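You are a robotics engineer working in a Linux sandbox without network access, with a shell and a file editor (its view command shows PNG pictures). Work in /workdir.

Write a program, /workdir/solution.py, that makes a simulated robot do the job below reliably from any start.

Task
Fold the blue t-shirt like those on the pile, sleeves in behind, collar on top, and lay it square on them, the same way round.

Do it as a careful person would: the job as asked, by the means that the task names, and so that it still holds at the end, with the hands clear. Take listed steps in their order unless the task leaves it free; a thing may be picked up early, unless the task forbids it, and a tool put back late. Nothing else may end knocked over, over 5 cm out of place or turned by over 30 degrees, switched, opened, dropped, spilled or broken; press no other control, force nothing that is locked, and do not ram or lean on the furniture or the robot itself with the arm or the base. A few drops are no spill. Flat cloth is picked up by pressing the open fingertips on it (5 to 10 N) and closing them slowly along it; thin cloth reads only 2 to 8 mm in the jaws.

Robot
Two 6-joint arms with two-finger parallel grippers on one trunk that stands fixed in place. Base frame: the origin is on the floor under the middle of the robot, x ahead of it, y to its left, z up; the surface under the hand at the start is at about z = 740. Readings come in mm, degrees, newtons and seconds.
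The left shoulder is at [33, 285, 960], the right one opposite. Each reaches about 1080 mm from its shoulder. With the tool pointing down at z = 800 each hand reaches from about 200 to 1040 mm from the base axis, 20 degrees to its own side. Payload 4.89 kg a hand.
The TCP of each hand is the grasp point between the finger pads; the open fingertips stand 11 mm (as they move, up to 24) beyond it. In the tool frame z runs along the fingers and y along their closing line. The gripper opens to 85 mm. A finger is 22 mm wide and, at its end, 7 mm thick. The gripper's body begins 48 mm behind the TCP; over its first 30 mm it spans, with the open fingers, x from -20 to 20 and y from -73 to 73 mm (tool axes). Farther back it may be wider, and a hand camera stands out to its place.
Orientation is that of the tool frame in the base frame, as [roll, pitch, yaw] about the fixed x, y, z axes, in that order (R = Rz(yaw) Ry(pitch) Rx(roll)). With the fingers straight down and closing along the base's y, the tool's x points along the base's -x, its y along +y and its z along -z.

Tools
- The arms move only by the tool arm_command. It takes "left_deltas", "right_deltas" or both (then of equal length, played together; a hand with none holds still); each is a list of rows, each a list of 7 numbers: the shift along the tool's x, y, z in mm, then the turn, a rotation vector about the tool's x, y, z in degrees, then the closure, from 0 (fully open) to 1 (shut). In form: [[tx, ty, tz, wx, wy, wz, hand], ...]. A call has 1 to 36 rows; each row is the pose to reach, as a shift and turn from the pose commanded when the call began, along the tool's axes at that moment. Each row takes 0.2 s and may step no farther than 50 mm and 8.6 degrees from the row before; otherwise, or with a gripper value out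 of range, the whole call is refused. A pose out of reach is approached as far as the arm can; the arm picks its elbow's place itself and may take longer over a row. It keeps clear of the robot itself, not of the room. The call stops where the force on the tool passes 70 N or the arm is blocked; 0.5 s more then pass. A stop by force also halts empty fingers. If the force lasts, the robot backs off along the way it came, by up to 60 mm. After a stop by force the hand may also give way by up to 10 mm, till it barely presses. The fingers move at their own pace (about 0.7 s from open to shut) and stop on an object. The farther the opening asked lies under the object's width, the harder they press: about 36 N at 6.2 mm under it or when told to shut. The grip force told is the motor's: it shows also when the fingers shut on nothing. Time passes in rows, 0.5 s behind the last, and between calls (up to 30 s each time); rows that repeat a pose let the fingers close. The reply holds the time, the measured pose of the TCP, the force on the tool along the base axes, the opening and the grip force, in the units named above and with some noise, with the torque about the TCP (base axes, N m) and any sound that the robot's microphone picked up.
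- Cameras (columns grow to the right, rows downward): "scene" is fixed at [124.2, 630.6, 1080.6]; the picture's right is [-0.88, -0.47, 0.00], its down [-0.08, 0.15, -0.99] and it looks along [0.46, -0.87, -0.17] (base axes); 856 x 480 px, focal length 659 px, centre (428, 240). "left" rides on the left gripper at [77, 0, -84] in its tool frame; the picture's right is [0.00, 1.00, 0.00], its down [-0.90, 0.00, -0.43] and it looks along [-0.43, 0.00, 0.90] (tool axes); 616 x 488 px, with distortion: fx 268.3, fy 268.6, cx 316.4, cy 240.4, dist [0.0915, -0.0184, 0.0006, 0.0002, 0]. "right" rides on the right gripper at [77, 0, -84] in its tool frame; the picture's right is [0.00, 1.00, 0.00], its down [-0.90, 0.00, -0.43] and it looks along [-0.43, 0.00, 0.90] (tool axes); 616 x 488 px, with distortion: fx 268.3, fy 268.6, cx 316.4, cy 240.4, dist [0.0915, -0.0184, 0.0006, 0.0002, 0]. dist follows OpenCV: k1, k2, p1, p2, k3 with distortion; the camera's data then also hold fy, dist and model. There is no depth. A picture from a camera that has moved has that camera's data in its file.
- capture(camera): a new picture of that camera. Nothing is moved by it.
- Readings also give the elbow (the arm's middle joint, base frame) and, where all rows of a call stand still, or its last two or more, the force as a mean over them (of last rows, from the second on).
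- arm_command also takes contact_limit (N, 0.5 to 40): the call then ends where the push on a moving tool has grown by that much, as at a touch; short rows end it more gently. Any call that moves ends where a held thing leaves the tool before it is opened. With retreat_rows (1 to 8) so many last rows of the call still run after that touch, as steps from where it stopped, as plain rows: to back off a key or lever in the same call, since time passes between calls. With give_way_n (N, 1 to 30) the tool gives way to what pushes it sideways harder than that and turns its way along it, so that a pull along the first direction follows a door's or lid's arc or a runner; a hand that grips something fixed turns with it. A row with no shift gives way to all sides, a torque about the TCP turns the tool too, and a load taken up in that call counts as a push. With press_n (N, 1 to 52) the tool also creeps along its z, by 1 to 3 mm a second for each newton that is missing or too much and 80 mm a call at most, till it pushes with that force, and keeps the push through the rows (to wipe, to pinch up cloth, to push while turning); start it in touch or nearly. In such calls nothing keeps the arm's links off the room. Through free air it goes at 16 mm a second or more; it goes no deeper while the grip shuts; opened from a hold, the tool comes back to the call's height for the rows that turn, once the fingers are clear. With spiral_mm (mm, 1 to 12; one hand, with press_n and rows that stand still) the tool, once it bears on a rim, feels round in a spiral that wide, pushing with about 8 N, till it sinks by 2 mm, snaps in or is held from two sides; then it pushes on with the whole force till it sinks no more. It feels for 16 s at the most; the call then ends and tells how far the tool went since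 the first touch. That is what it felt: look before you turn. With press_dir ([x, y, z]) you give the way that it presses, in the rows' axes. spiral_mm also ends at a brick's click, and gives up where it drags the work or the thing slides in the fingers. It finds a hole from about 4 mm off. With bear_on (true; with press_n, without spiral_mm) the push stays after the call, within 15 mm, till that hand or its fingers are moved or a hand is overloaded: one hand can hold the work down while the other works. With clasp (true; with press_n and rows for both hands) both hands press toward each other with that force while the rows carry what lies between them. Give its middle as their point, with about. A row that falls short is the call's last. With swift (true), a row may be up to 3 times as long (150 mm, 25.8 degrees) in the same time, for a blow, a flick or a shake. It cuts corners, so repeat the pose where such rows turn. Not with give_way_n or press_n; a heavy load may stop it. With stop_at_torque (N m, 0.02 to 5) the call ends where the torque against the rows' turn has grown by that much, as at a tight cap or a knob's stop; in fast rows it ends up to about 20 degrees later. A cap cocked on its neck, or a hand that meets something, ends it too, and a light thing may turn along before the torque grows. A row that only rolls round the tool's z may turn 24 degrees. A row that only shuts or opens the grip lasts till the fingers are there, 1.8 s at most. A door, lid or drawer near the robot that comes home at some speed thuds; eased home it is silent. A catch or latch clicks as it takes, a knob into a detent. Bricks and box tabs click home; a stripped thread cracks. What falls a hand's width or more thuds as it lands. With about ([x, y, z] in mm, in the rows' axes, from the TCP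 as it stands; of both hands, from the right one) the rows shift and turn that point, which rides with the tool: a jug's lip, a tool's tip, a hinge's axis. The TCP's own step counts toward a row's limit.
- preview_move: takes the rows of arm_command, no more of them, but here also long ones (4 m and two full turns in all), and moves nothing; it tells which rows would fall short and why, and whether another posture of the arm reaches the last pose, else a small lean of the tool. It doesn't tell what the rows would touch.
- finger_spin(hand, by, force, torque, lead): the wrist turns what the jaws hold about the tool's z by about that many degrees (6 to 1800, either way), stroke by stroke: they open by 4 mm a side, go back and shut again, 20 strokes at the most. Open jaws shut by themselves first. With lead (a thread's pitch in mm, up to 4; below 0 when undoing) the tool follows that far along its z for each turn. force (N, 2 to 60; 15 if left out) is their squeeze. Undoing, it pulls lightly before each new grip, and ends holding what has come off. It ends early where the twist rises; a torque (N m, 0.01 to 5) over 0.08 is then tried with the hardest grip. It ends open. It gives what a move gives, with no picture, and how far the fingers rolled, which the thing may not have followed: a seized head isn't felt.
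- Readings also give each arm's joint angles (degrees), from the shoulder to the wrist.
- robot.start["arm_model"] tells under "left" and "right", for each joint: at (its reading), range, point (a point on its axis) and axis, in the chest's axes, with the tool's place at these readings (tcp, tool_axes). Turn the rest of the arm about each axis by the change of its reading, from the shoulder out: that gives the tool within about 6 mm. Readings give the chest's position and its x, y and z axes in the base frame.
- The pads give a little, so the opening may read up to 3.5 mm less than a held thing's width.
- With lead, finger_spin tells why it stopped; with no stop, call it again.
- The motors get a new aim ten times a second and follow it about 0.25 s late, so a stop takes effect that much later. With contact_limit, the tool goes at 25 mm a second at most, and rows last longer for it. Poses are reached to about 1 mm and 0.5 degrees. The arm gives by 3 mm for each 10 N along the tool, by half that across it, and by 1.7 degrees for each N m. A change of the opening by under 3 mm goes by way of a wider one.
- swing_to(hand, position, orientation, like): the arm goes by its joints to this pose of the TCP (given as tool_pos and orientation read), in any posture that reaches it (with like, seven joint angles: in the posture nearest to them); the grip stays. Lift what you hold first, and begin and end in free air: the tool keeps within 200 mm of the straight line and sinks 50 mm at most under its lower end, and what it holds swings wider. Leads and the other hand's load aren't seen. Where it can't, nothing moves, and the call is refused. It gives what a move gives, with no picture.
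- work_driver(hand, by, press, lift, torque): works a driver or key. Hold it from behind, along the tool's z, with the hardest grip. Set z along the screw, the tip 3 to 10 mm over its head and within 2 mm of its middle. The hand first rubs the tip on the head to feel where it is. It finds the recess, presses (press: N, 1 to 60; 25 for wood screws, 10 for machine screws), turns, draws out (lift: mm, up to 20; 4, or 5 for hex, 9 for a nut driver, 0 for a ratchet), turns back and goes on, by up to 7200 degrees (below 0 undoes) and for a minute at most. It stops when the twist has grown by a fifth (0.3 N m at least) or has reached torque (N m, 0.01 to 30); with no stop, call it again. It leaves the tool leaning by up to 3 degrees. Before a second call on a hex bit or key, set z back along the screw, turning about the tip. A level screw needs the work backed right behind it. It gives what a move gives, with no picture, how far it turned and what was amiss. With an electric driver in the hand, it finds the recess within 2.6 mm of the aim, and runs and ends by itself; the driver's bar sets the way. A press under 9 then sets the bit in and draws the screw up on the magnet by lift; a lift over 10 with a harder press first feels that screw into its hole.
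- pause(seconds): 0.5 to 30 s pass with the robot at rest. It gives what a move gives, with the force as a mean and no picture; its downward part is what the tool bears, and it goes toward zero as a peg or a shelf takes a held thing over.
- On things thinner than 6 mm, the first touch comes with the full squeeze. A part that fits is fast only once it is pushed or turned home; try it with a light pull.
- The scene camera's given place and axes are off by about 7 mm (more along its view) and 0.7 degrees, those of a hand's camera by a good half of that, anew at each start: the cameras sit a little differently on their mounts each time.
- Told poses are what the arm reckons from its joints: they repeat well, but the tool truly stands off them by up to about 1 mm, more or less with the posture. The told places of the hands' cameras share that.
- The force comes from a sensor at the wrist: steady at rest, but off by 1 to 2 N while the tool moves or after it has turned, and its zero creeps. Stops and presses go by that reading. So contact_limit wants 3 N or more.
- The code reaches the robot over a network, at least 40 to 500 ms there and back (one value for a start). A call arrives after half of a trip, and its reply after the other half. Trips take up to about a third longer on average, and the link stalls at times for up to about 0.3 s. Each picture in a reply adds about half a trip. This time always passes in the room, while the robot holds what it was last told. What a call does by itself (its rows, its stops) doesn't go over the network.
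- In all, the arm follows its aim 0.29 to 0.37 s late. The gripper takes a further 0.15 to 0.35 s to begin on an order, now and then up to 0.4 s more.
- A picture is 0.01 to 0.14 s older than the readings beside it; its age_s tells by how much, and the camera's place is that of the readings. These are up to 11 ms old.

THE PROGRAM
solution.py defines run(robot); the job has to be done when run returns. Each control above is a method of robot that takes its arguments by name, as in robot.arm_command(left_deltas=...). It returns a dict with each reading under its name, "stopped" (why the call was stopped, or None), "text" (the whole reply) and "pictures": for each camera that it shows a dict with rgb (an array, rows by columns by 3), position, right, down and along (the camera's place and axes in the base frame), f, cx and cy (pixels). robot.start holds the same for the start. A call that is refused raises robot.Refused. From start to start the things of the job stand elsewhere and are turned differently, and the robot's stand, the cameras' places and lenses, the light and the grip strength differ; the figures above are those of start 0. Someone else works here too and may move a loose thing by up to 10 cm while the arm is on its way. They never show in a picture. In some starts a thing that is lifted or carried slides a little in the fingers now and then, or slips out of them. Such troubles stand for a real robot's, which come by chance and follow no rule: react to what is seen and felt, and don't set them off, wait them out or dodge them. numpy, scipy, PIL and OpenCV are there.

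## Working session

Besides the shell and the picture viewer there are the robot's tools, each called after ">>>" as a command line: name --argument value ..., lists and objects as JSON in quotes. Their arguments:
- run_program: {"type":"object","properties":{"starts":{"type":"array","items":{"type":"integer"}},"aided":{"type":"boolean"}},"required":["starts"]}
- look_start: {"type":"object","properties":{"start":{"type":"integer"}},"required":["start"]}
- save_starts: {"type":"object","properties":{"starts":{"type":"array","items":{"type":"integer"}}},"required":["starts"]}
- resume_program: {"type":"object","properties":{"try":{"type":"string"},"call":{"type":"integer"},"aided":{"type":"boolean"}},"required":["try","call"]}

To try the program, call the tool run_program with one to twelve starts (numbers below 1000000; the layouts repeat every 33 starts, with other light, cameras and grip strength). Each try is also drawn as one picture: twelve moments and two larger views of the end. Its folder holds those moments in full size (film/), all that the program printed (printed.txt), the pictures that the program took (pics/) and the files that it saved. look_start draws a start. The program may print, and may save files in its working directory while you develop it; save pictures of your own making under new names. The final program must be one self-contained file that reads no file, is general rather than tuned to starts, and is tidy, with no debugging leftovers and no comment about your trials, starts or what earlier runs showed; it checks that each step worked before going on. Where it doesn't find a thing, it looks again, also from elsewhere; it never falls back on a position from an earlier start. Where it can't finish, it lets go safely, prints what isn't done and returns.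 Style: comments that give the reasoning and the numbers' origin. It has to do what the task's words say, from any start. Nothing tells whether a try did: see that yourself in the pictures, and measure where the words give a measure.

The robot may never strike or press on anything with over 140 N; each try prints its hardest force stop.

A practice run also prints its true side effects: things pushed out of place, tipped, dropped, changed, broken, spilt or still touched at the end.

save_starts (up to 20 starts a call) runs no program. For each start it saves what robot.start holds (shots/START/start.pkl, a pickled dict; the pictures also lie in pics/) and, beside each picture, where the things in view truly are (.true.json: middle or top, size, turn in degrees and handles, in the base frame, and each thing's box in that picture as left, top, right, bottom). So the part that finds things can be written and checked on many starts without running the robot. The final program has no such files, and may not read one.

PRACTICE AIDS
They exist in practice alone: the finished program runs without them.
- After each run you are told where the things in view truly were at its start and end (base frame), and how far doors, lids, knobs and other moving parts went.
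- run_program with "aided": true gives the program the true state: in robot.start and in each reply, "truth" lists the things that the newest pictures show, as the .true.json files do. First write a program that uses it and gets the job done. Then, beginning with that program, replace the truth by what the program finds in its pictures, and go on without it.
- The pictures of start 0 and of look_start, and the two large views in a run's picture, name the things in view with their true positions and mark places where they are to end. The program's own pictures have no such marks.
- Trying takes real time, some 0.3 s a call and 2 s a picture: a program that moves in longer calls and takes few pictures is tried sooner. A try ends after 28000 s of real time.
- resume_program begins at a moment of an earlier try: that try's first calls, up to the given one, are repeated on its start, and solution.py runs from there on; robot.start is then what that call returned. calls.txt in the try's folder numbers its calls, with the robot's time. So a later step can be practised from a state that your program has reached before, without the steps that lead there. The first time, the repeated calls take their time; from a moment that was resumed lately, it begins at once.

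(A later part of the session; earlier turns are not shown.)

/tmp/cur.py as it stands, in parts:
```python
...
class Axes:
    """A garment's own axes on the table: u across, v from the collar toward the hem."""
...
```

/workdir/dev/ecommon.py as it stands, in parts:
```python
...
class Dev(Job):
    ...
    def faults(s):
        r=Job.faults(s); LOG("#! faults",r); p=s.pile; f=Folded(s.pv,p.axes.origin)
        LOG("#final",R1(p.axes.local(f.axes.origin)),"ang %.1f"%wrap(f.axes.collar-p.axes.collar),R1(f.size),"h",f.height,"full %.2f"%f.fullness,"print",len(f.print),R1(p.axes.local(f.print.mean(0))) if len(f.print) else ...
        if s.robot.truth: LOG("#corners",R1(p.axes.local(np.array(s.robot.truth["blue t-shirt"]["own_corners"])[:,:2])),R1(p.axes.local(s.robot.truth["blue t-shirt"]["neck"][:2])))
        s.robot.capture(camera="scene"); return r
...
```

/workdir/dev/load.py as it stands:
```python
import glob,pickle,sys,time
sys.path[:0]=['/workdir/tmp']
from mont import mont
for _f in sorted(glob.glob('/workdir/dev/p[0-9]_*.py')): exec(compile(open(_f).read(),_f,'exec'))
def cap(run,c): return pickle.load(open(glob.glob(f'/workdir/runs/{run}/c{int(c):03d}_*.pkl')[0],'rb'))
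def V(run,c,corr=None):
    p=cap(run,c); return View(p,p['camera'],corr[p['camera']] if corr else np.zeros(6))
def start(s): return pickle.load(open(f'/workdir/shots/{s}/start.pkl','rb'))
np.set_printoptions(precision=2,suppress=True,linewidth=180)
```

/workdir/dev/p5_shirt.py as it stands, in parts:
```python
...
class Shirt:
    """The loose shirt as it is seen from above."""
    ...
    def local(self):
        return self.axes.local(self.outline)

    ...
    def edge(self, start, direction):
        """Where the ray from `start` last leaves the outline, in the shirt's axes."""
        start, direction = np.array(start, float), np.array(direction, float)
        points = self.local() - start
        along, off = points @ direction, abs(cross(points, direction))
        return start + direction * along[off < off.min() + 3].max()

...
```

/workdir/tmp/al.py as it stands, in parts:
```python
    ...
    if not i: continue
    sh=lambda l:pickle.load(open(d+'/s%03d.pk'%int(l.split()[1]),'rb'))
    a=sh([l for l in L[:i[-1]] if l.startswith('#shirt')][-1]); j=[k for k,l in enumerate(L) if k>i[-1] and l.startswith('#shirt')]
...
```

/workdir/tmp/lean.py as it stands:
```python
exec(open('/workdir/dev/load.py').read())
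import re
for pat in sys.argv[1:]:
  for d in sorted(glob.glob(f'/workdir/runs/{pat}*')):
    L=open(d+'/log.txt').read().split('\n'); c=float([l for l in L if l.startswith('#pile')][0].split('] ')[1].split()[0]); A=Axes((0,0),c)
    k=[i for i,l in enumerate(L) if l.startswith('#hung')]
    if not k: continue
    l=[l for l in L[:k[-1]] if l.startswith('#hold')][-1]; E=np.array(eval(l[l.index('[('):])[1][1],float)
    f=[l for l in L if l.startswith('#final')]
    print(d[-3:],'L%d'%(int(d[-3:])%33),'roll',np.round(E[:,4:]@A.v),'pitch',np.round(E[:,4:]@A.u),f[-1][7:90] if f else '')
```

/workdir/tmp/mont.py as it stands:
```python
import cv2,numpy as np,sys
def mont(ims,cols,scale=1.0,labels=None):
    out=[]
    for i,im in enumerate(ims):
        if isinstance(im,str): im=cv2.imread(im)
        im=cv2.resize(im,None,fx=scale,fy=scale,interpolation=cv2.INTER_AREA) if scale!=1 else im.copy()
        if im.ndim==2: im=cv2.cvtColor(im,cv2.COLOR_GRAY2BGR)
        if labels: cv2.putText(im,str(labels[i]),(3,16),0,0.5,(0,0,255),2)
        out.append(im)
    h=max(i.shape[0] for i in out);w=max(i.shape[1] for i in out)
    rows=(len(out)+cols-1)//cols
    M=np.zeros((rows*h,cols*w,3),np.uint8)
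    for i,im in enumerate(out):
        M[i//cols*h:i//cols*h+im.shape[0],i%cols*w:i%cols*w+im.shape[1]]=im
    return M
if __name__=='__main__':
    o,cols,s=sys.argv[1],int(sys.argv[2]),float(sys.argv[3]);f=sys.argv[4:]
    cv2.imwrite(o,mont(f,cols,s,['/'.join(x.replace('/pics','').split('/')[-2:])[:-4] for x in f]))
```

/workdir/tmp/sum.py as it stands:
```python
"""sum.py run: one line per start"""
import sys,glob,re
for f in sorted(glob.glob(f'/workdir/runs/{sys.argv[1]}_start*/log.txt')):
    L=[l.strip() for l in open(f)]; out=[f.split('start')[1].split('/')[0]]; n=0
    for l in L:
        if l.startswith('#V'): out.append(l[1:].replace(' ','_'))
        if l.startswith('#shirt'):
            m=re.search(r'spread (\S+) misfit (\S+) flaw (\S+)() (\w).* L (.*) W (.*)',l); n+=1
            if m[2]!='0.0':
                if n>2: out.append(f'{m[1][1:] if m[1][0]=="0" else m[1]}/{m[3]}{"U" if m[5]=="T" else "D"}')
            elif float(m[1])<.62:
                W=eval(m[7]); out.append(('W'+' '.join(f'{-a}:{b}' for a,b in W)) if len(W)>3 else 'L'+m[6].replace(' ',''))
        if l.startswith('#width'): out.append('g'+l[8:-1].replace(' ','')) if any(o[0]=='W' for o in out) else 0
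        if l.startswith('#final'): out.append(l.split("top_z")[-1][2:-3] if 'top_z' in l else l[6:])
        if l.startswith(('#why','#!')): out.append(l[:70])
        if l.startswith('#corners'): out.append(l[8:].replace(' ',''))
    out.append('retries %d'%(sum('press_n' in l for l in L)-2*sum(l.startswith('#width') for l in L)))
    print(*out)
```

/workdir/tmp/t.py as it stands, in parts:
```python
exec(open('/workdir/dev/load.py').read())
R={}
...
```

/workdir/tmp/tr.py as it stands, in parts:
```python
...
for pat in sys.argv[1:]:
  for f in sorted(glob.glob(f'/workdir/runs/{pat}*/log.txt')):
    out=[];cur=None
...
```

>>> run_program --starts '[596,601,604,609,616,625,614,617,620,621,622,626]' --aided true

```text
start 596: the program ran to its end; ended at 690 s after 278 calls; force stops 0; side effects: none; picture: runs/039_start596/film.png
truly, at the start (base frame, mm): blue t-shirt middle [785.0, -289.0, 766.0], its own corners (two of the hem, then the upper outer ends) [[801.0, -279.0, 741.0], [735.0, -269.0, 741.0], [693.0, -264.0, 745.0], [884.0, -284.0, 741.0]], the middle of its top edge [696.0, -217.0, 741.0], 24% lying open; folded blue t-shirt middle [607.0, -45.0, 792.0], turned -50.0 degrees; folded blue t-shirt middle [616.0, -51.0, 771.0], turned -49.0 degrees; folded blue t-shirt middle [618.0, -44.0, 750.0], turned -52.0 degrees
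truly, at the end (base frame, mm): blue t-shirt middle [601.0, -55.0, 816.0], its own corners (two of the hem, then the upper outer ends) [[614.0, 26.0, 813.0], [694.0, -57.0, 810.0], [632.0, 3.0, 818.0], [652.0, -35.0, 819.0]], the middle of its top edge [702.0, 16.0, 804.0], 30% lying open; folded blue t-shirt middle [607.0, -45.0, 792.0], turned -50.0 degrees; folded blue t-shirt middle [616.0, -51.0, 771.0], turned -49.0 degrees; folded blue t-shirt middle [618.0, -44.0, 750.0], turned -52.0 degrees
Setback: the shirt lost its shape as it was slid.

start 601: the program ran to its end; ended at 404 s after 167 calls; force stops 0; side effects: none; picture: runs/039_start601/film.png
truly, at the start (base frame, mm): blue t-shirt middle [666.0, -31.0, 766.0], its own corners (two of the hem, then the upper outer ends) [[682.0, -20.0, 741.0], [616.0, -13.0, 741.0], [574.0, -9.0, 745.0], [765.0, -22.0, 741.0]], the middle of its top edge [574.0, 38.0, 741.0], 24% lying open; folded blue t-shirt middle [508.0, 252.0, 792.0], turned -38.0 degrees; folded blue t-shirt middle [513.0, 255.0, 771.0], turned -37.0 degrees; folded blue t-shirt middle [513.0, 263.0, 750.0], turned -40.0 degrees
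truly, at the end (base frame, mm): blue t-shirt middle [500.0, 233.0, 816.0], its own corners (two of the hem, then the upper outer ends) [[510.0, 318.0, 814.0], [615.0, 237.0, 801.0], [491.0, 287.0, 815.0], [544.0, 240.0, 815.0]], the middle of its top edge [582.0, 322.0, 804.0], 29% lying open; folded blue t-shirt middle [508.0, 251.0, 792.0], turned -38.0 degrees; folded blue t-shirt middle [513.0, 255.0, 771.0], turned -37.0 degrees; folded blue t-shirt middle [513.0, 263.0, 750.0], turned -40.0 degrees

start 604: the program ran to its end; ended at 885 s after 321 calls; force stops 0; side effects: none; picture: runs/039_start604/film.png
truly, at the start (base frame, mm): blue t-shirt middle [780.0, -110.0, 766.0], its own corners (two of the hem, then the upper outer ends) [[798.0, -106.0, 741.0], [739.0, -76.0, 741.0], [701.0, -58.0, 745.0], [875.0, -136.0, 741.0]], the middle of its top edge [717.0, -14.0, 741.0], 23% lying open; folded blue t-shirt middle [575.0, 135.0, 792.0], turned -61.0 degrees; folded blue t-shirt middle [583.0, 128.0, 771.0], turned -60.0 degrees; folded blue t-shirt middle [583.0, 137.0, 750.0], turned -63.0 degrees
truly, at the end (base frame, mm): blue t-shirt middle [565.0, 125.0, 816.0], its own corners (two of the hem, then the upper outer ends) [[610.0, 195.0, 808.0], [666.0, 108.0, 807.0], [572.0, 147.0, 810.0], [630.0, 121.0, 825.0]], the middle of its top edge [681.0, 174.0, 804.0], 30% lying open; folded blue t-shirt middle [573.0, 134.0, 792.0], turned -63.0 degrees; folded blue t-shirt middle [583.0, 128.0, 771.0], turned -60.0 degrees; folded blue t-shirt middle [583.0, 137.0, 750.0], turned -63.0 degrees
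Setback: the cloth is out of reach.

start 609: the program ran to its end; ended at 407 s after 163 calls; force stops 0; side effects: none; picture: runs/039_start609/film.png
truly, at the start (base frame, mm): blue t-shirt middle [742.0, 133.0, 766.0], its own corners (two of the hem, then the upper outer ends) [[761.0, 130.0, 741.0], [717.0, 179.0, 741.0], [688.0, 210.0, 745.0], [821.0, 73.0, 741.0]], the middle of its top edge [719.0, 245.0, 741.0], 24% lying open; folded blue t-shirt middle [752.0, 432.0, 792.0], turned -103.0 degrees; folded blue t-shirt middle [754.0, 419.0, 771.0], turned -102.0 degrees; folded blue t-shirt middle [760.0, 425.0, 750.0], turned -105.0 degrees
truly, at the end (base frame, mm): blue t-shirt middle [740.0, 439.0, 818.0], its own corners (two of the hem, then the upper outer ends) [[820.0, 476.0, 813.0], [781.0, 375.0, 810.0], [796.0, 442.0, 812.0], [781.0, 384.0, 814.0]], the middle of its top edge [863.0, 408.0, 806.0], 29% lying open; folded blue t-shirt middle [752.0, 432.0, 792.0], turned -103.0 degrees; folded blue t-shirt middle [754.0, 419.0, 771.0], turned -102.0 degrees; folded blue t-shirt middle [760.0, 425.0, 750.0], turned -105.0 degrees

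start 616: the program ran to its end; ended at 395 s after 164 calls; force stops 0; side effects: none; picture: runs/039_start616/film.png
truly, at the start (base frame, mm): blue t-shirt middle [629.0, 281.0, 766.0], its own corners (two of the hem, then the upper outer ends) [[647.0, 285.0, 741.0], [590.0, 318.0, 741.0], [553.0, 339.0, 745.0], [722.0, 249.0, 741.0]], the middle of its top edge [572.0, 381.0, 741.0], 24% lying open; folded blue t-shirt middle [479.0, 528.0, 792.0], turned -56.0 degrees; folded blue t-shirt middle [491.0, 519.0, 771.0], turned -54.0 degrees; folded blue t-shirt middle [491.0, 528.0, 750.0], turned -57.0 degrees
truly, at the end (base frame, mm): blue t-shirt middle [467.0, 525.0, 817.0], its own corners (two of the hem, then the upper outer ends) [[509.0, 613.0, 804.0], [554.0, 551.0, 809.0], [504.0, 582.0, 818.0], [485.0, 549.0, 819.0]], the middle of its top edge [562.0, 592.0, 804.0], 28% lying open; folded blue t-shirt middle [479.0, 528.0, 792.0], turned -56.0 degrees; folded blue t-shirt middle [491.0, 519.0, 771.0], turned -54.0 degrees; folded blue t-shirt middle [491.0, 528.0, 750.0], turned -57.0 degrees

start 625: the program ran to its end; ended at 441 s after 175 calls; force stops 0; side effects: none; picture: runs/039_start625/film.png
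truly, at the start (base frame, mm): blue t-shirt middle [756.0, -18.0, 766.0], its own corners (two of the hem, then the upper outer ends) [[774.0, -25.0, 741.0], [741.0, 33.0, 741.0], [719.0, 69.0, 745.0], [820.0, -93.0, 741.0]], the middle of its top edge [758.0, 97.0, 741.0], 24% lying open; folded blue t-shirt middle [851.0, 276.0, 792.0], turned -97.0 degrees; folded blue t-shirt middle [854.0, 264.0, 771.0], turned -96.0 degrees; folded blue t-shirt middle [860.0, 267.0, 750.0], turned -99.0 degrees
truly, at the end (base frame, mm): blue t-shirt middle [844.0, 276.0, 817.0], its own corners (two of the hem, then the upper outer ends) [[927.0, 331.0, 811.0], [898.0, 212.0, 817.0], [887.0, 306.0, 817.0], [897.0, 248.0, 828.0]], the middle of its top edge [968.0, 263.0, 802.0], 30% lying open; folded blue t-shirt middle [851.0, 276.0, 792.0], turned -97.0 degrees; folded blue t-shirt middle [854.0, 264.0, 771.0], turned -96.0 degrees; folded blue t-shirt middle [860.0, 267.0, 750.0], turned -99.0 degrees

start 614: the program ran to its end; ended at 587 s after 291 calls; force stops 0; side effects: none; picture: runs/039_start614/film.png
truly, at the start (base frame, mm): blue t-shirt middle [429.0, -45.0, 766.0], its own corners (two of the hem, then the upper outer ends) [[444.0, -56.0, 741.0], [427.0, 8.0, 741.0], [415.0, 48.0, 745.0], [472.0, -134.0, 741.0]], the middle of its top edge [459.0, 65.0, 741.0], 24% lying open; folded blue t-shirt middle [534.0, 283.0, 792.0], turned -87.0 degrees; folded blue t-shirt middle [541.0, 280.0, 771.0], turned -85.0 degrees; touch-up case middle [685.0, -445.0, 755.0], turned -90.0 degrees
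truly, at the end (base frame, mm): blue t-shirt middle [519.0, 280.0, 815.0], its own corners (two of the hem, then the upper outer ends) [[597.0, 351.0, 812.0], [598.0, 243.0, 804.0], [556.0, 321.0, 814.0], [558.0, 238.0, 820.0]], the middle of its top edge [640.0, 277.0, 804.0], 29% lying open; folded blue t-shirt middle [534.0, 283.0, 792.0], turned -86.0 degrees; touch-up case middle [685.0, -445.0, 755.0], turned -90.0 degrees; folded blue t-shirt middle [546.0, 284.0, 750.0], turned -88.0 degrees
Setback: forced.

start 617: the program ran to its end; ended at 426 s after 173 calls; force stops 0; side effects: none; picture: runs/039_start617/film.png
truly, at the start (base frame, mm): blue t-shirt middle [602.0, -131.0, 766.0], its own corners (two of the hem, then the upper outer ends) [[619.0, -139.0, 741.0], [592.0, -78.0, 741.0], [575.0, -40.0, 745.0], [659.0, -212.0, 741.0]], the middle of its top edge [615.0, -17.0, 741.0], 24% lying open; folded blue t-shirt middle [565.0, 200.0, 792.0], turned -95.0 degrees; folded blue t-shirt middle [568.0, 190.0, 771.0], turned -94.0 degrees; folded blue t-shirt middle [573.0, 193.0, 750.0], turned -97.0 degrees
truly, at the end (base frame, mm): blue t-shirt middle [553.0, 204.0, 815.0], its own corners (two of the hem, then the upper outer ends) [[644.0, 294.0, 794.0], [622.0, 160.0, 809.0], [592.0, 221.0, 808.0], [602.0, 193.0, 816.0]], the middle of its top edge [671.0, 205.0, 804.0], 30% lying open; folded blue t-shirt middle [565.0, 200.0, 792.0], turned -95.0 degrees; folded blue t-shirt middle [567.0, 190.0, 771.0], turned -94.0 degrees; folded blue t-shirt middle [573.0, 193.0, 750.0], turned -97.0 degrees; touch-up case middle [835.0, -545.0, 755.0], turned -90.0 degrees

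start 620: the program ran to its end; ended at 553 s after 269 calls; force stops 0; side effects: none; picture: runs/039_start620/film.png
truly, at the start (base frame, mm): blue t-shirt middle [488.0, -37.0, 766.0], its own corners (two of the hem, then the upper outer ends) [[503.0, -49.0, 741.0], [490.0, 17.0, 741.0], [482.0, 58.0, 745.0], [526.0, -128.0, 741.0]], the middle of its top edge [526.0, 72.0, 741.0], 24% lying open; folded blue t-shirt middle [509.0, 235.0, 792.0], turned -103.0 degrees; folded blue t-shirt middle [510.0, 221.0, 771.0], turned -102.0 degrees; folded blue t-shirt middle [516.0, 228.0, 750.0], turned -105.0 degrees; touch-up case middle [685.0, -495.0, 755.0], turned -90.0 degrees
truly, at the end (base frame, mm): blue t-shirt middle [493.0, 237.0, 818.0], its own corners (two of the hem, then the upper outer ends) [[579.0, 251.0, 805.0], [547.0, 180.0, 818.0], [537.0, 275.0, 824.0], [518.0, 199.0, 813.0]], the middle of its top edge [619.0, 217.0, 804.0], 29% lying open; folded blue t-shirt middle [509.0, 235.0, 792.0], turned -103.0 degrees; folded blue t-shirt middle [510.0, 221.0, 771.0], turned -102.0 degrees; folded blue t-shirt middle [516.0, 228.0, 750.0], turned -105.0 degrees; touch-up case middle [685.0, -495.0, 755.0], turned -90.0 degrees
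Setback: forced.

start 621: the program ran to its end; ended at 314 s after 148 calls; force stops 0; side effects: none; picture: runs/039_start621/film.png
truly, at the start (base frame, mm): blue t-shirt middle [407.0, -183.0, 766.0], its own corners (two of the hem, then the upper outer ends) [[425.0, -188.0, 741.0], [389.0, -132.0, 741.0], [365.0, -97.0, 745.0], [476.0, -254.0, 741.0]], the middle of its top edge [402.0, -68.0, 741.0], 24% lying open; folded blue t-shirt middle [374.0, 161.0, 792.0], turned -88.0 degrees; folded blue t-shirt middle [380.0, 157.0, 771.0], turned -87.0 degrees; touch-up case middle [635.0, -595.0, 755.0], turned -90.0 degrees; folded blue t-shirt middle [384.0, 161.0, 750.0], turned -90.0 degrees; shoe brush middle [525.0, -745.0, 757.0], turned 2.0 degrees; cream jar middle [635.0, -752.0, 758.0], turned -90.0 degrees
truly, at the end (base frame, mm): blue t-shirt middle [359.0, 160.0, 816.0], its own corners (two of the hem, then the upper outer ends) [[433.0, 204.0, 807.0], [450.0, 139.0, 807.0], [382.0, 214.0, 817.0], [397.0, 114.0, 820.0]], the middle of its top edge [481.0, 151.0, 806.0], 27% lying open; folded blue t-shirt middle [374.0, 161.0, 792.0], turned -88.0 degrees; folded blue t-shirt middle [380.0, 157.0, 771.0], turned -87.0 degrees; touch-up case middle [635.0, -595.0, 755.0], turned -90.0 degrees; folded blue t-shirt middle [384.0, 161.0, 750.0], turned -90.0 degrees; shoe brush middle [525.0, -745.0, 757.0], turned 2.0 degrees; cream jar middle [635.0, -752.0, 758.0], turned -90.0 degrees

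start 622: the program ran to its end; ended at 608 s after 292 calls; force stops 0; side effects: none; picture: runs/039_start622/film.png
truly, at the start (base frame, mm): blue t-shirt middle [522.0, -182.0, 766.0], its own corners (two of the hem, then the upper outer ends) [[537.0, -193.0, 741.0], [520.0, -129.0, 741.0], [508.0, -88.0, 745.0], [565.0, -271.0, 741.0]], the middle of its top edge [552.0, -72.0, 741.0], 24% lying open; folded blue t-shirt middle [449.0, 132.0, 792.0], turned -92.0 degrees; folded blue t-shirt middle [453.0, 124.0, 771.0], turned -91.0 degrees; touch-up case middle [735.0, -595.0, 755.0], turned -90.0 degrees; shoe brush middle [625.0, -745.0, 757.0], turned 2.0 degrees; cream jar middle [735.0, -752.0, 758.0], turned -90.0 degrees; sole rubber middle [595.0, -820.0, 756.0], turned -94.0 degrees; wax crayon middle [659.0, -827.0, 766.0], turned -90.0 degrees; wax crayon middle [707.0, -827.0, 766.0], turned -90.0 degrees
truly, at the end (base frame, mm): blue t-shirt middle [435.0, 135.0, 817.0], its own corners (two of the hem, then the upper outer ends) [[519.0, 167.0, 812.0], [512.0, 106.0, 811.0], [478.0, 185.0, 821.0], [477.0, 120.0, 825.0]], the middle of its top edge [551.0, 140.0, 807.0], 26% lying open; folded blue t-shirt middle [449.0, 132.0, 792.0], turned -92.0 degrees; folded blue t-shirt middle [458.0, 128.0, 750.0], turned -94.0 degrees; touch-up case middle [735.0, -595.0, 755.0], turned -90.0 degrees; shoe brush middle [625.0, -745.0, 757.0], turned 2.0 degrees; cream jar middle [735.0, -752.0, 758.0], turned -90.0 degrees; sole rubber middle [595.0, -820.0, 756.0], turned -94.0 degrees; wax crayon middle [659.0, -827.0, 766.0], turned -90.0 degrees; wax crayon middle [707.0, -827.0, 766.0], turned -90.0 degrees
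Setback: forced.

start 626: the program ran to its end; ended at 345 s after 148 calls; force stops 0; side effects: none; picture: runs/039_start626/film.png
truly, at the start (base frame, mm): blue t-shirt middle [621.0, -78.0, 766.0], its own corners (two of the hem, then the upper outer ends) [[640.0, -82.0, 741.0], [599.0, -29.0, 741.0], [573.0, 4.0, 745.0], [695.0, -143.0, 741.0]], the middle of its top edge [607.0, 36.0, 741.0], 24% lying open; folded blue t-shirt middle [618.0, 242.0, 792.0], turned -99.0 degrees; folded blue t-shirt middle [620.0, 228.0, 771.0], turned -98.0 degrees; folded blue t-shirt middle [626.0, 233.0, 750.0], turned -101.0 degrees; touch-up case middle [835.0, -495.0, 755.0], turned -90.0 degrees; shoe brush middle [725.0, -645.0, 757.0], turned 2.0 degrees
truly, at the end (base frame, mm): blue t-shirt middle [607.0, 240.0, 815.0], its own corners (two of the hem, then the upper outer ends) [[693.0, 282.0, 808.0], [669.0, 202.0, 813.0], [658.0, 263.0, 814.0], [648.0, 195.0, 828.0]], the middle of its top edge [724.0, 211.0, 804.0], 29% lying open; folded blue t-shirt middle [618.0, 242.0, 792.0], turned -99.0 degrees; folded blue t-shirt middle [620.0, 228.0, 771.0], turned -98.0 degrees; folded blue t-shirt middle [626.0, 233.0, 750.0], turned -101.0 degrees; touch-up case middle [835.0, -495.0, 755.0], turned -90.0 degrees; shoe brush middle [725.0, -645.0, 757.0], turned 2.0 degrees
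```

```bash
cd /workdir/tmp; python3 sum.py 039 | cut -c1-520; python3 lean.py 039 | sed 's/roll.*pitch[^]]*]//'; rm -f a.png; python3 seq.py a.png 300 4 f $(ls ../runs | grep ^039)
```

```text
596 V_2_36 .928/34D .989/27D .999/24D #! the shirt lost its shape as it was slid .778/78D .992/22D 1.003/19D W97:86 95:92 92:94 90:89 82:79 g0.0,0.0 W93:88 93:91 95:90 93:87 84:82 g5.5,2.9 L[218,222,221] g7.2,7.2 #! faults []  839 [[51,-53],[-64,-60],[22,-52],[-20,-42]][-13,-114] retries 0
601 V_7_46 .973/11D .990/11D W96:83 95:86 89:87 86:86 85:80 g0.0,0.0 W95:84 94:87 89:86 88:83 80:77 g2.5,2.8 L[227,228,229] g7.8,8.4 #! faults ['cloth sticks out by over 15 mm']  835 [[40,-55],[-92,-56],[36,-19],[-34,-15]][-14,-103] retries 0
604 V_10_36 .881/49D .922/29D .954/41D .969/29D .984/24D W91:91 91:89 88:77 92:67 85:63 #why 17 None low [('right', 'spin', 1)] gap 23 [[807, -197, 830, -39,  #! the cloth is out of reach .480/226D g2.9,3.2 .735/81D g1.4,2.5 1.032/13D g3.2,2.9 g0.0,0.0 g2.2,3.2 W96:94 92:97 91:95 90:85 90:71 g0.0,0.0 W94:97 92:97 93:94 93:86 94:73 g6.5,2.2 L[215,219,218] g7.6,7.2 #! faults []  840 [[35,-61],[-68,-68],[12,-5],[-39,-43]][-18,-113] retries 0
609 V_15_46 .834/53U .972/21D .976/18D W96:88 93:90 90:89 84:85 83:81 g4.4,3.5 L[218,221,221] g7.3,7.3 #! faults []  845 [[58,-58],[-49,-42],[20,-42],[-40,-40]][1,-115] retries -1
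614 V_20_36 1.005/12D W98:92 98:94 96:90 96:86 90:80 #! forced .524/222D g2.0,2.7 .756/79D g4.1,2.0 .701/93D g2.7,2.7 .861/75D g2.7,3.1 .952/20D g3.1,2.0 .967/18D g2.7,3.7 .966/15D g3.1,2.7 .989/12D g2.7,3.1 g3.1,3.1 W91:85 93:87 93:91 89:86 76:76 g0.0,0.0 W92:85 94:87 90:91 88:88 80:77 g3.1,3.1 L[220,221,220] g7.5,8.5 #! faults []  838 [[64,-70],[-44,-63],[37,-27],[-46,-23]][-13,-108] retries 0
616 V_22_36 .854/52D .949/21D 1.013/13D W80:93 88:91 89:85 91:84 82:73 g0.0,0.0 W77:93 86:90 90:86 93:86 86:72 g4.6,1.9 L[213,217,218] g8.4,7.6 #! faults []  837 [[54,-75],[-23,-76],[31,-53],[15,-19]][6,-106] retries 0
617 V_23_36 .966/28D .976/16D .927/48D .981/12D W89:100 89:103 89:101 91:96 84:85 g0.0,0.0 W89:102 89:104 86:103 93:97 90:86 g2.6,2.9 L[219,218,219] g8.3,7.0 #! faults []  836 [[101,-74],[-34,-63],[24,-28],[-3,-41]][15,-108] retries 0
620 V_26_46 .899/42D .992/23D 1.004/14D W92:90 90:90 88:91 85:88 75:78 #! forced .499/208D g2.1,3.8 .797/74D g3.8,3.1 .684/93D g3.5,2.4 .981/23D g2.4,2.8 .988/16D g3.1,3.5 g4.5,4.5 W93:90 97:91 96:90 91:87 68:76 g0.0,0.0 W95:87 96:89 94:92 91:91 74:76 g3.1,6.3 L[228,227,221] g8.0,8.0 #! faults []  840 [[33,-67],[-43,-52],[47,-21],[-31,-19]][8,-114] retries -1
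621 V_27_36 .991/13D .993/12D W86:90 87:92 86:92 83:84 79:68 g0.0,0.0 W87:89 87:93 87:93 86:89 83:77 g3.2,4.0 L[220,222,222] g7.5,8.1 #! faults []  837 [[42,-63],[-24,-78],[54,-13],[-47,-24]][-13,-109] retries 0
622 V_28_46 .949/31D .961/13D .981/12D W83:93 83:92 83:87 77:83 67:74 #! forced .470/220D g2.5,2.5 .707/101D g2.5,2.8 .925/35D g2.0,2.8 .972/17D g3.1,3.1 .951/22D g3.1,2.5 1.008/12D g5.3,2.8 g3.9,2.5 W91:91 87:87 85:89 79:88 76:81 g0.0,0.0 W94:87 88:88 84:91 78:91 78:82 g2.0,5.6 L[224,223,220] g8.4,7.3 #! faults []  843 [[36,-71],[-25,-65],[53,-29],[-12,-30]][10,-104] retries 1
625 V_31_46 .966/21D .989/12D .991/8D W89:93 90:96 89:96 91:94 87:81 g0.0,0.0 W87:92 90:96 89:95 92:96 88:85 g1.9,3.0 L[217,220,213] g8.5,7.0 #! faults []  836 [[64,-72],[-57,-54],[36,-35],[-21,-50]][0,-120] retries 0
626 V_32_46 .979/24D 1.002/16D W96:92 94:92 90:92 84:87 79:75 g0.0,0.0 W96:91 94:92 91:92 87:88 87:78 g4.4,3.2 L[215,218,217] g7.6,8.4 #! faults []  837 [[52,-71],[-31,-59],[28,-39],[-41,-40]][-13,-112] retries 0
596 L2  [0, 5] ang -0.8 [201, 223] h 91 full 0.93 print 1829 [-8, 22] {'top_z': 839.0}
601 L7  [-5, 6] ang -1.2 [190, 220] h 91 full 0.91 print 1852 [-4, 34] {'top_z': 835.0}
604 L10  [-2, 0] ang -1.1 [189, 230] h 91 full 0.93 print 1598 [1, 33] {'top_z': 840.0}
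609 L15  [7, 7] ang 1.8 [180, 229] h 94 full 0.92 print 2132 [9, 22] {'top_z': 845.0}
614 L20  [-1, 5] ang -1.7 [193, 227] h 88 full 0.92 print 1929 [-8, 34] {'top_z': 838.0}
616 L22  [5, 5] ang 0.0 [191, 216] h 91 full 0.91 print 2103 [2, 35] {'top_z': 837.0}
617 L23  [6, 3] ang 3.2 [207, 222] h 88 full 0.92 print 2054 [3, 27] {'top_z': 836.0}
620 L26  [0, 5] ang 1.1 [181, 222] h 97 full 0.90 print 1928 [4, 19] {'top_z': 840.0}
621 L27  [0, 1] ang -0.5 [181, 227] h 91 full 0.92 print 1493 [7, 32] {'top_z': 837.0}
622 L28  [2, 4] ang 3.2 [177, 225] h 91 full 0.90 print 970 [33, 27] {'top_z': 843.0}
625 L31  [3, 2] ang 0.6 [200, 220] h 91 full 0.91 print 2149 [-1, 25] {'top_z': 836.0}
626 L32  [-1, 0] ang -2.0 [196, 220] h 88 full 0.93 print 1929 [-7, 22] {'top_z': 837.0}
```

View /workdir/tmp/a.png

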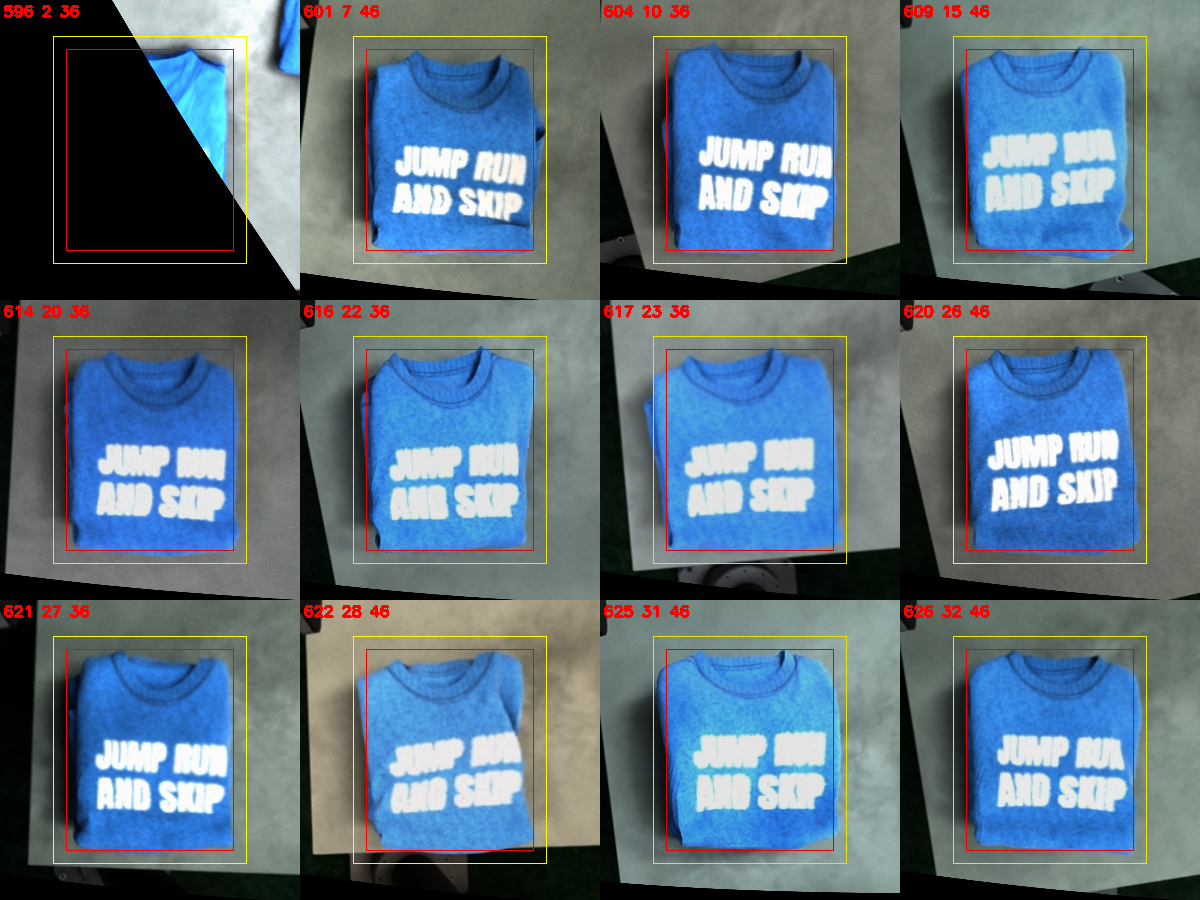

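```bash
cd /workdir/tmp; cat > hc.py <<'E'
"""hem corners: strip -> packet -> pile"""
exec(open('/workdir/dev/load.py').read())
import re
rows=[]
for pat in sys.argv[1:]:
  for d in sorted(glob.glob(f'/workdir/runs/{pat}*')):
    L=open(d+'/log.txt').read().split('\n'); C=[l for l in L if l.startswith('#corners')]
    if not C: continue
    fin=np.array(eval(C[-1][9:].split('] [')[0]+']')); S=[i for i,l in enumerate(L) if l.startswith('#shirt')]
    def st(i):
        s=pickle.load(open(d+'/s%03d.pk'%int(L[i].split()[1]),'rb')); sh=Shirt(s['outline'],False,Axes(s['origin'],s['collar']))
        t=[l for l in L[:i] if 'own_corners' in l][-1]; c=np.array(eval(t[t.index('{'):])['own_corners']); return sh,np.c_[sh.axes.local(c[:,:2]),c[:,2]-740]
    (s1,c1),(s2,c2)=st(S[-2]),st(S[-1]); t=[l for l in L if 'own_corners' in l][-1]; z=np.array(eval(t[t.index('{'):])['own_corners'])[:,2]
    H=[i for i,l in enumerate(L) if l.startswith('#hold')]; W=[eval(l[7:]) for l in L if l.startswith('#width')]
    D=np.array(eval(L[H[-2]][L[H[-2]].index('[('):])[0][1],float); du=s1.axes.local(D[:,:2])[:,0]
    E=np.array(eval(L[H[-1]][L[H[-1]].index('[('):])[0][1],float); eu=s2.axes.local(E[:,:2])[:,0]
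    for k,sd in((0,-1),(1,1)):
        j=np.argmax(sd*du); m=np.argmax(sd*eu)
        rows.append((-sd*fin[k,0],d[-3:],'AB'[k],z[k],fin[k,1],[sd*s1.edge((0,v),(sd,0))[0] for v in(280,370,410)],c1[k]*[sd,1,1],W[-2][j],sd*du[j],c2[k]*[sd,1,1],W[-1][m],sd*(E[m,4:]@s2.axes.u)))
rows.sort(key=lambda r:-r[0]); I=lambda v:' '.join('%3d'%x for x in v)
for r in rows[:14]+rows[-8:]: print('%3d %s%s z%d v%d | fold %s | corner %s | pinch %.1f u%d | packet %s | g %.1f lean %d'%(*r[:5],I(r[5]),I(r[6]),r[7],r[8],I(r[9]),r[10],r[11]))
X=np.array([[r[0],*r[5],*r[6],r[7],r[8],*r[9],r[10],r[11]] for r in rows]); print(len(X),X.mean(0).round(),X.std(0).round(),np.corrcoef(X.T)[0].round(2),sep='\n')
E
python3 hc.py 037 038 039
```

```text
101 617A z794 v-74 | fold  92  89  84 | corner  46 426  17 | pinch 2.6 u63 | packet  39  22   9 | g 8.3 lean -23
 92 601B z801 v-56 | fold  82  77  69 | corner  66 425   6 | pinch 2.8 u64 | packet  55  47  22 | g 8.4 lean -11
 79 541B z804 v-14 | fold  97  93  92 | corner  41 431  19 | pinch 2.0 u73 | packet  45  44  17 | g 8.8 lean -11
 79 583A z804 v-62 | fold  89  77  75 | corner  15 420   9 | pinch 3.1 u42 | packet  38  15  22 | g 7.3 lean -4
 73 583B z806 v-78 | fold  89  92  91 | corner  46 415  10 | pinch 3.1 u71 | packet  45  31   9 | g 8.1 lean -47
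 72 579A z815 v-58 | fold  85  71  70 | corner  47 424  16 | pinch 2.3 u54 | packet  36  37  23 | g 7.6 lean -3
 71 572A z809 v-61 | fold  91  94  95 | corner  54 415  20 | pinch 2.6 u75 | packet  42  27   7 | g 8.3 lean -11
 68 582B z812 v-82 | fold  89  87  86 | corner  33 420  18 | pinch 4.3 u65 | packet  39  22   7 | g 7.6 lean -4
 68 604B z807 v-68 | fold  86  73  70 | corner  63 410  17 | pinch 6.5 u50 | packet  69  17  12 | g 7.2 lean 0
 64 596B z810 v-60 | fold  86  82  81 | corner  33 406  23 | pinch 5.5 u61 | packet  33  30   7 | g 7.2 lean -16
 64 614A z812 v-70 | fold  87  80  81 | corner  28 421   9 | pinch 3.1 u61 | packet  30  31   7 | g 7.5 lean -3
 64 625A z811 v-72 | fold  91  88  79 | corner  30 420  14 | pinch 3.0 u59 | packet  31  29   7 | g 8.5 lean -23
 62 577B z811 v-48 | fold 100  93  77 | corner  35 420  14 | pinch 7.9 u60 | packet  36  29   9 | g 6.8 lean -12
 59 531B z807 v-58 | fold  88  87  84 | corner  21 428  18 | pinch 2.9 u65 | packet  31  17  16 | g 7.9 lean -28
 30 573A z807 v-60 | fold  90  77  76 | corner  15 421  19 | pinch 2.9 u56 | packet  10  38   9 | g 7.9 lean -3
 30 573B z816 v-51 | fold  85  83  76 | corner  29 417  17 | pinch 3.5 u57 | packet   6  26   6 | g 7.3 lean -24
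 25 622B z811 v-65 | fold  90  82  76 | corner  32 419  17 | pinch 5.6 u57 | packet  21  26  13 | g 7.3 lean -4
 24 621B z807 v-78 | fold  88  77  68 | corner  29 429  28 | pinch 4.0 u48 | packet  25  24  14 | g 8.1 lean -12
 23 559B z810 v-76 | fold  84  79  77 | corner  31 427  20 | pinch 3.2 u57 | packet  15  18  10 | g 8.1 lean -20
 23 582A z812 v-76 | fold  83  75  75 | corner  12 416  24 | pinch 3.5 u55 | packet   0  14   4 | g 7.6 lean -24
 23 616B z809 v-76 | fold  85  71  70 | corner  20 425  17 | pinch 1.9 u65 | packet  10  23   4 | g 7.6 lean -47
 17 531A z810 v-71 | fold  87  76  70 | corner  32 424  18 | pinch 4.9 u49 | packet  14  15   5 | g 7.9 lean -8
56
[ 46.  88.  82.  79.  31. 422.  17.   4.  61.  25.  32.  10.   8. -15.]
[18.  5.  6.  7. 13.  6.  5.  1.  8. 15. 12.  6.  1. 11.]
[ 1.    0.2   0.35  0.28  0.42 -0.11 -0.29 -0.1   0.16  0.58  0.07  0.37  0.06 -0.  ]
```

```bash
cd /workdir/runs; for s in 596 604; do echo == $s; grep '^#' 039_start$s/log.txt | grep -v '#wr\|#taut\|#lay\|#width' | grep -m1 -B6 '^#! ' | cut -c1-250; done; cd ../tmp; rm -f a.png; python3 seq.py a1.png 300 4 3,4,5,f2 039_start596; python3 seq.py a2.png 300 4 6,7,8,9 039_start604;  python3 -c "
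import cv2,numpy as np
cv2.imwrite('a.png',np.vstack([cv2.imread('a1.png'),cv2.imread('a2.png')]))"; tail -22 ../runs/039_start596/log.txt | cut -c1-130
```

```text
== 596
#hold spread 47.3 ways r36,l-12 [('down', [[792, -77, 740, -6, 0, 0], [1077, -187, 747, -3, 36, -2]]), ('laid', [[803, -54, 748, -8, 0, 0], [1100, -183, 756, -5, 38, 21]])]
#shirt 89 [1043, -412] 319.2 spread 0.999 misfit 5.2 flaw 24 False L [434, 437, 441] W [[-179, 196], [-239, 238], [-160, 166], [-157, 156], [-157, 146]]
#hold fold_side 2.5 ways r0,l0 [('down', [[643, -257, 740, -41, 0, 0], [805, -518, 740, 139, 0, 0]]), ('laid', [[704, -185, 752, -11, 0, 0], [966, -324, 754, 169, 12, -2]])]
#shirt 111 [1043, -414] 319.2 spread 0.725 misfit 0.0 flaw 100 False L [428, 434, 437] W [[-89, 192], [-90, 241], [-87, 203], [-82, 154], [-66, 145]]
#hold attempt 3.3 ways r-66,l-75 [('down', [[718, -193, 748, -15, 4, -1], [950, -413, 748, -24, 4, -2]]), ('laid', [[614, -313, 746, -15, 8, -2], [847, -533, 745, -23, 4, -2]])]
#shirt 128 [938, -541] 312.8 spread 0.771 misfit 0.0 flaw 90 False L [430, 433, 436] W [[-91, 202], [-90, 248], [-90, 172], [-88, 165], [-84, 158]]
#! the shirt lost its shape as it was slid
== 604
#hold attempt 0.8 ways r-75,l84 [('down', [[883, 88, 748, 6, 4, 0], [785, -217, 747, -15, 0, 0]]), ('laid', [[815, 160, 745, 6, 4, 0], [716, -145, 744, -16, 0, 0]])]
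#shirt 160 [755, -232] 254.1 spread 0.771 misfit 0.0 flaw 90 False L [432, 433, 433] W [[-92, 192], [-91, 233], [-88, 170], [-91, 164], [-87, 166]]
#hold fold_side 28.7 ways r-12,l36 [('down', [[1009, 130, 746, -70, 11, -30], [1006, -188, 745, 62, 11, 21]]), ('laid', [[913, 144, 752, -95, 0, 0], [788, -116, 752, 37, 0, 0]])]
#shirt 172 [752, -231] 253.8 spread 0.473 misfit 0.0 flaw 100 False L [434, 431, 421] W [[-91, 91], [-91, 89], [-88, 77], [-92, 67], [-85, 63]]
#hold fold_hem 1057.8 ways l-36,r0 [('down', [[920, 147, 745, -52, -1, -16], [805, 199, 751, 164, 43, -23]]), ('laid', [[814, -173, 765, -39, 11, -24], [703, -155, 765, 177, 25, 11]])]
#why 17 None low [('right', 'spin', 1)] gap 23 [[807, -197, 830, -39, 11, -24], [696, -179, 830, 177, 25, 11]]
#! the cloth is out of reach
264 arm_c 6 {'press_n': 7.0, 'press_dir': [0.5821229701572894, 0.16627589538367238, 0.7959178187662428]} t=655.3 w=1933 |L p 818 -
#width [7.2, 7.2]
265 arm_c 14  t=659.0 w=1958 |L p 962 -25 1060 f 3.9 -0.2 -0.8 g 7.2 |R p 1023 -158 1058 f -0.1 4.7 0.6 g 6.7
#hung 265
266 arm_c 21  t=664.1 w=1996 |L p 856 5 1071 f 2.0 0.2 0.0 g 6.7 |R p 727 -25 1067 f 1.1 1.5 0.3 g 6.4
267 arm_c 12  t=667.6 w=2027 |L p 733 -18 1072 f 0.2 0.3 0.4 g 6.7 |R p 639 76 1063 f -0.8 0.2 1.0 g 6.4
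#above 267
268 capture scene {'own_corners': [[667.0, 58.0, 878.0], [727.0, -29.0, 882.0], [693.0, 45.0, 897.0], [718.0, 19.0, 916.0]], 'neck
269 arm_c 16  t=672.1 w=2059 |L p 589 -147 843 f 0.8 0.6 2.8 g 6.7 |R p 495 -46 843 f 0.8 2.0 2.2 g 6.4
#laid 269
270 arm_c 3  t=673.6 w=2070 |L p 578 -157 842 f 0.2 0.2 0.9 g 29.9 |R p 484 -56 845 f 0.2 0.9 0.5 g 30.4
271 arm_c 6  t=675.7 w=2079 |L p 544 -186 928 f 0.1 0.3 0.6 g 29.9 |R p 450 -84 923 f -0.2 0.7 0.3 g 30.4
272 arm_c 20  t=681.0 w=2082 |L p 626 10 1046 f -0.5 0.1 1.1 g 29.9 |R p 602 -125 1046 f 3.2 1.5 -1.1 g 30.4
273 arm_c 3  t=682.5 w=2083 |L p 636 32 1058 f 0.0 0.2 0.3 g 29.9 |R p 622 -131 1059 f 2.8 1.9 -0.8 g 30.4
274 arm_c 1  t=684.4 w=2084 |L p 635 31 1058 f -0.3 0.0 0.6 g 85.3 |R p 622 -130 1059 f 3.5 1.3 -0.5 g 85.3
275 capture left {'own_corners': [[614.0, 26.0, 813.0], [694.0, -57.0, 810.0], [632.0, 3.0, 818.0], [652.0, -35.0, 819.0]], 'neck'
276 capture right {'own_corners': [[614.0, 26.0, 813.0], [694.0, -57.0, 810.0], [632.0, 3.0, 818.0], [652.0, -35.0, 819.0]], 'neck
#! faults []
#final [0, 5] ang -0.8 [201, 223] h 91 full 0.93 print 1829 [-8, 22] {'top_z': 839.0}
#corners [[51, -53], [-64, -60], [22, -52], [-20, -42]] [-13, -114]
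277 capture scene {'own_corners': [[614.0, 26.0, 813.0], [694.0, -57.0, 810.0], [632.0, 3.0, 818.0], [652.0, -35.0, 819.0]], 'neck
278 arm_c 13  t=690.0 w=2090 |L p 474 19 1098 f 1.4 0.1 1.0 g 85.3 |R p 487 -412 1000 f 3.1 0.6 -0.9 g 85.3
```

View /workdir/tmp/a.png

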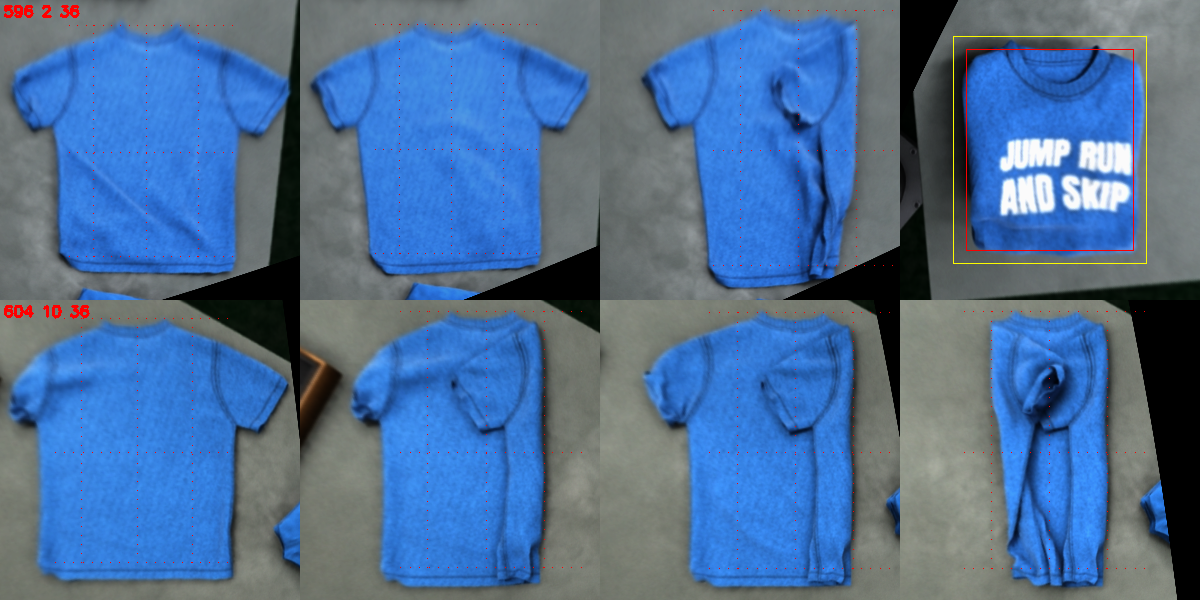

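```bash
cd /workdir/tmp; cat jb.py | head -20; grep '^#' ../runs/039_start604/log.txt | grep -v '#wr\|#taut\|#lay\|#width' | tail -13 | cut -c1-200
```

```text
exec(open('/workdir/dev/load.py').read())
sys.path.insert(0,'/workdir/dev'); import fake,os
def job(n):
    M=pickle.load(open(f'/workdir/tmp/maps/{n}.pkl','rb')); s=Job(fake.Fake(n,globals())); s.map=Patch(M['c'],800,4.); s.top=M['top']; p=Folded.__new__(Folded); vars(p).update(M['pile']); p.axes=Axes(*p.axes); s.note_pile(p); return s
if __name__=='__main__':
  C=range(100,291,10); print('  ',*['%3d'%c for c in C])
  for n in range(33):
    if not os.path.exists(f'maps/{n}.pkl'): continue
    s=job(n); cells=s.map.xy[::2,::2][s.room[::2,::2]>130]; out=[]
    for c in C:
        A=centred(PATTERN,cells[:,None],np.full((len(cells),1),float(c))); m=s.map.sample(s.room,A.world(PATTERN[::2])).min(1)
        hem=A.world(np.array([[0,420.]]))[:,0]; far=np.max([np.linalg.norm(hem-a.base[:2],axis=1) for a in s.body.arms.values()],0)
        out.append(np.max(m[far<1040],initial=-99))
    print('%2d'%n,*['%3d'%x for x in out],'pile',s.pile.axes.origin.round(),round(s.pile.axes.collar))
#hold fold_side 36.4 ways r-12,l36 [('down', [[1024, 159, 749, 105, 12, -46], [995, -181, 744, 57, 11, 17]]), ('laid', [[921, 172, 752, 76, 0, 0], [757, -79, 752, 28, 0, 0]])]
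#shirt 269 [725, -187] 248.3 spread 0.518 misfit 0.0 flaw 93 False L [433, 435, 436] W [[-96, 94], [-92, 97], [-91, 95], [-90, 85], [-90, 71]]
#hold bring_round 1.4 ways r-80,l78 [('down', [[871, 180, 749, 12, 12, 2], [747, -131, 747, 170, 0, 0]]), ('laid', [[897, 133, 746, 3, 12, 1], [730, -157, 744, 162, 0, 0]])]
#shirt 287 [698, -207] 239.9 spread 0.525 misfit 0.0 flaw 89 False L [434, 434, 437] W [[-94, 97], [-92, 97], [-93, 94], [-93, 86], [-94, 73]]
#hold fold_hem 50.9 ways l0,r36 [('down', [[958, 140, 745, 150, 5, -15], [841, 201, 749, 6, 37, -6]]), ('laid', [[770, -185, 768, 149, -15, -47], [667, -124, 762, 5, 12, 1]])]
#shirt 300 [695, -205] 239.7 spread 0.267 misfit 0.0 flaw 230 False L [215, 219, 218] W [[-94, 99], [-94, 98], [-94, 91]]
#hold attempt 9.4 ways r0,l0 [('down', [[747, 1, 746, -29, 2, -13], [851, -58, 746, 151, -5, -9]]), ('laid', [[478, 150, 819, -61, 6, -10], [537, 45, 819, 119, -6, 10]])]
#hung 307
#above 308
#laid 310
#! faults []
#final [-2, 0] ang -1.1 [189, 230] h 91 full 0.93 print 1598 [1, 33] {'top_z': 840.0}
#corners [[35, -61], [-68, -68], [12, -5], [-39, -43]] [-18, -113]
```

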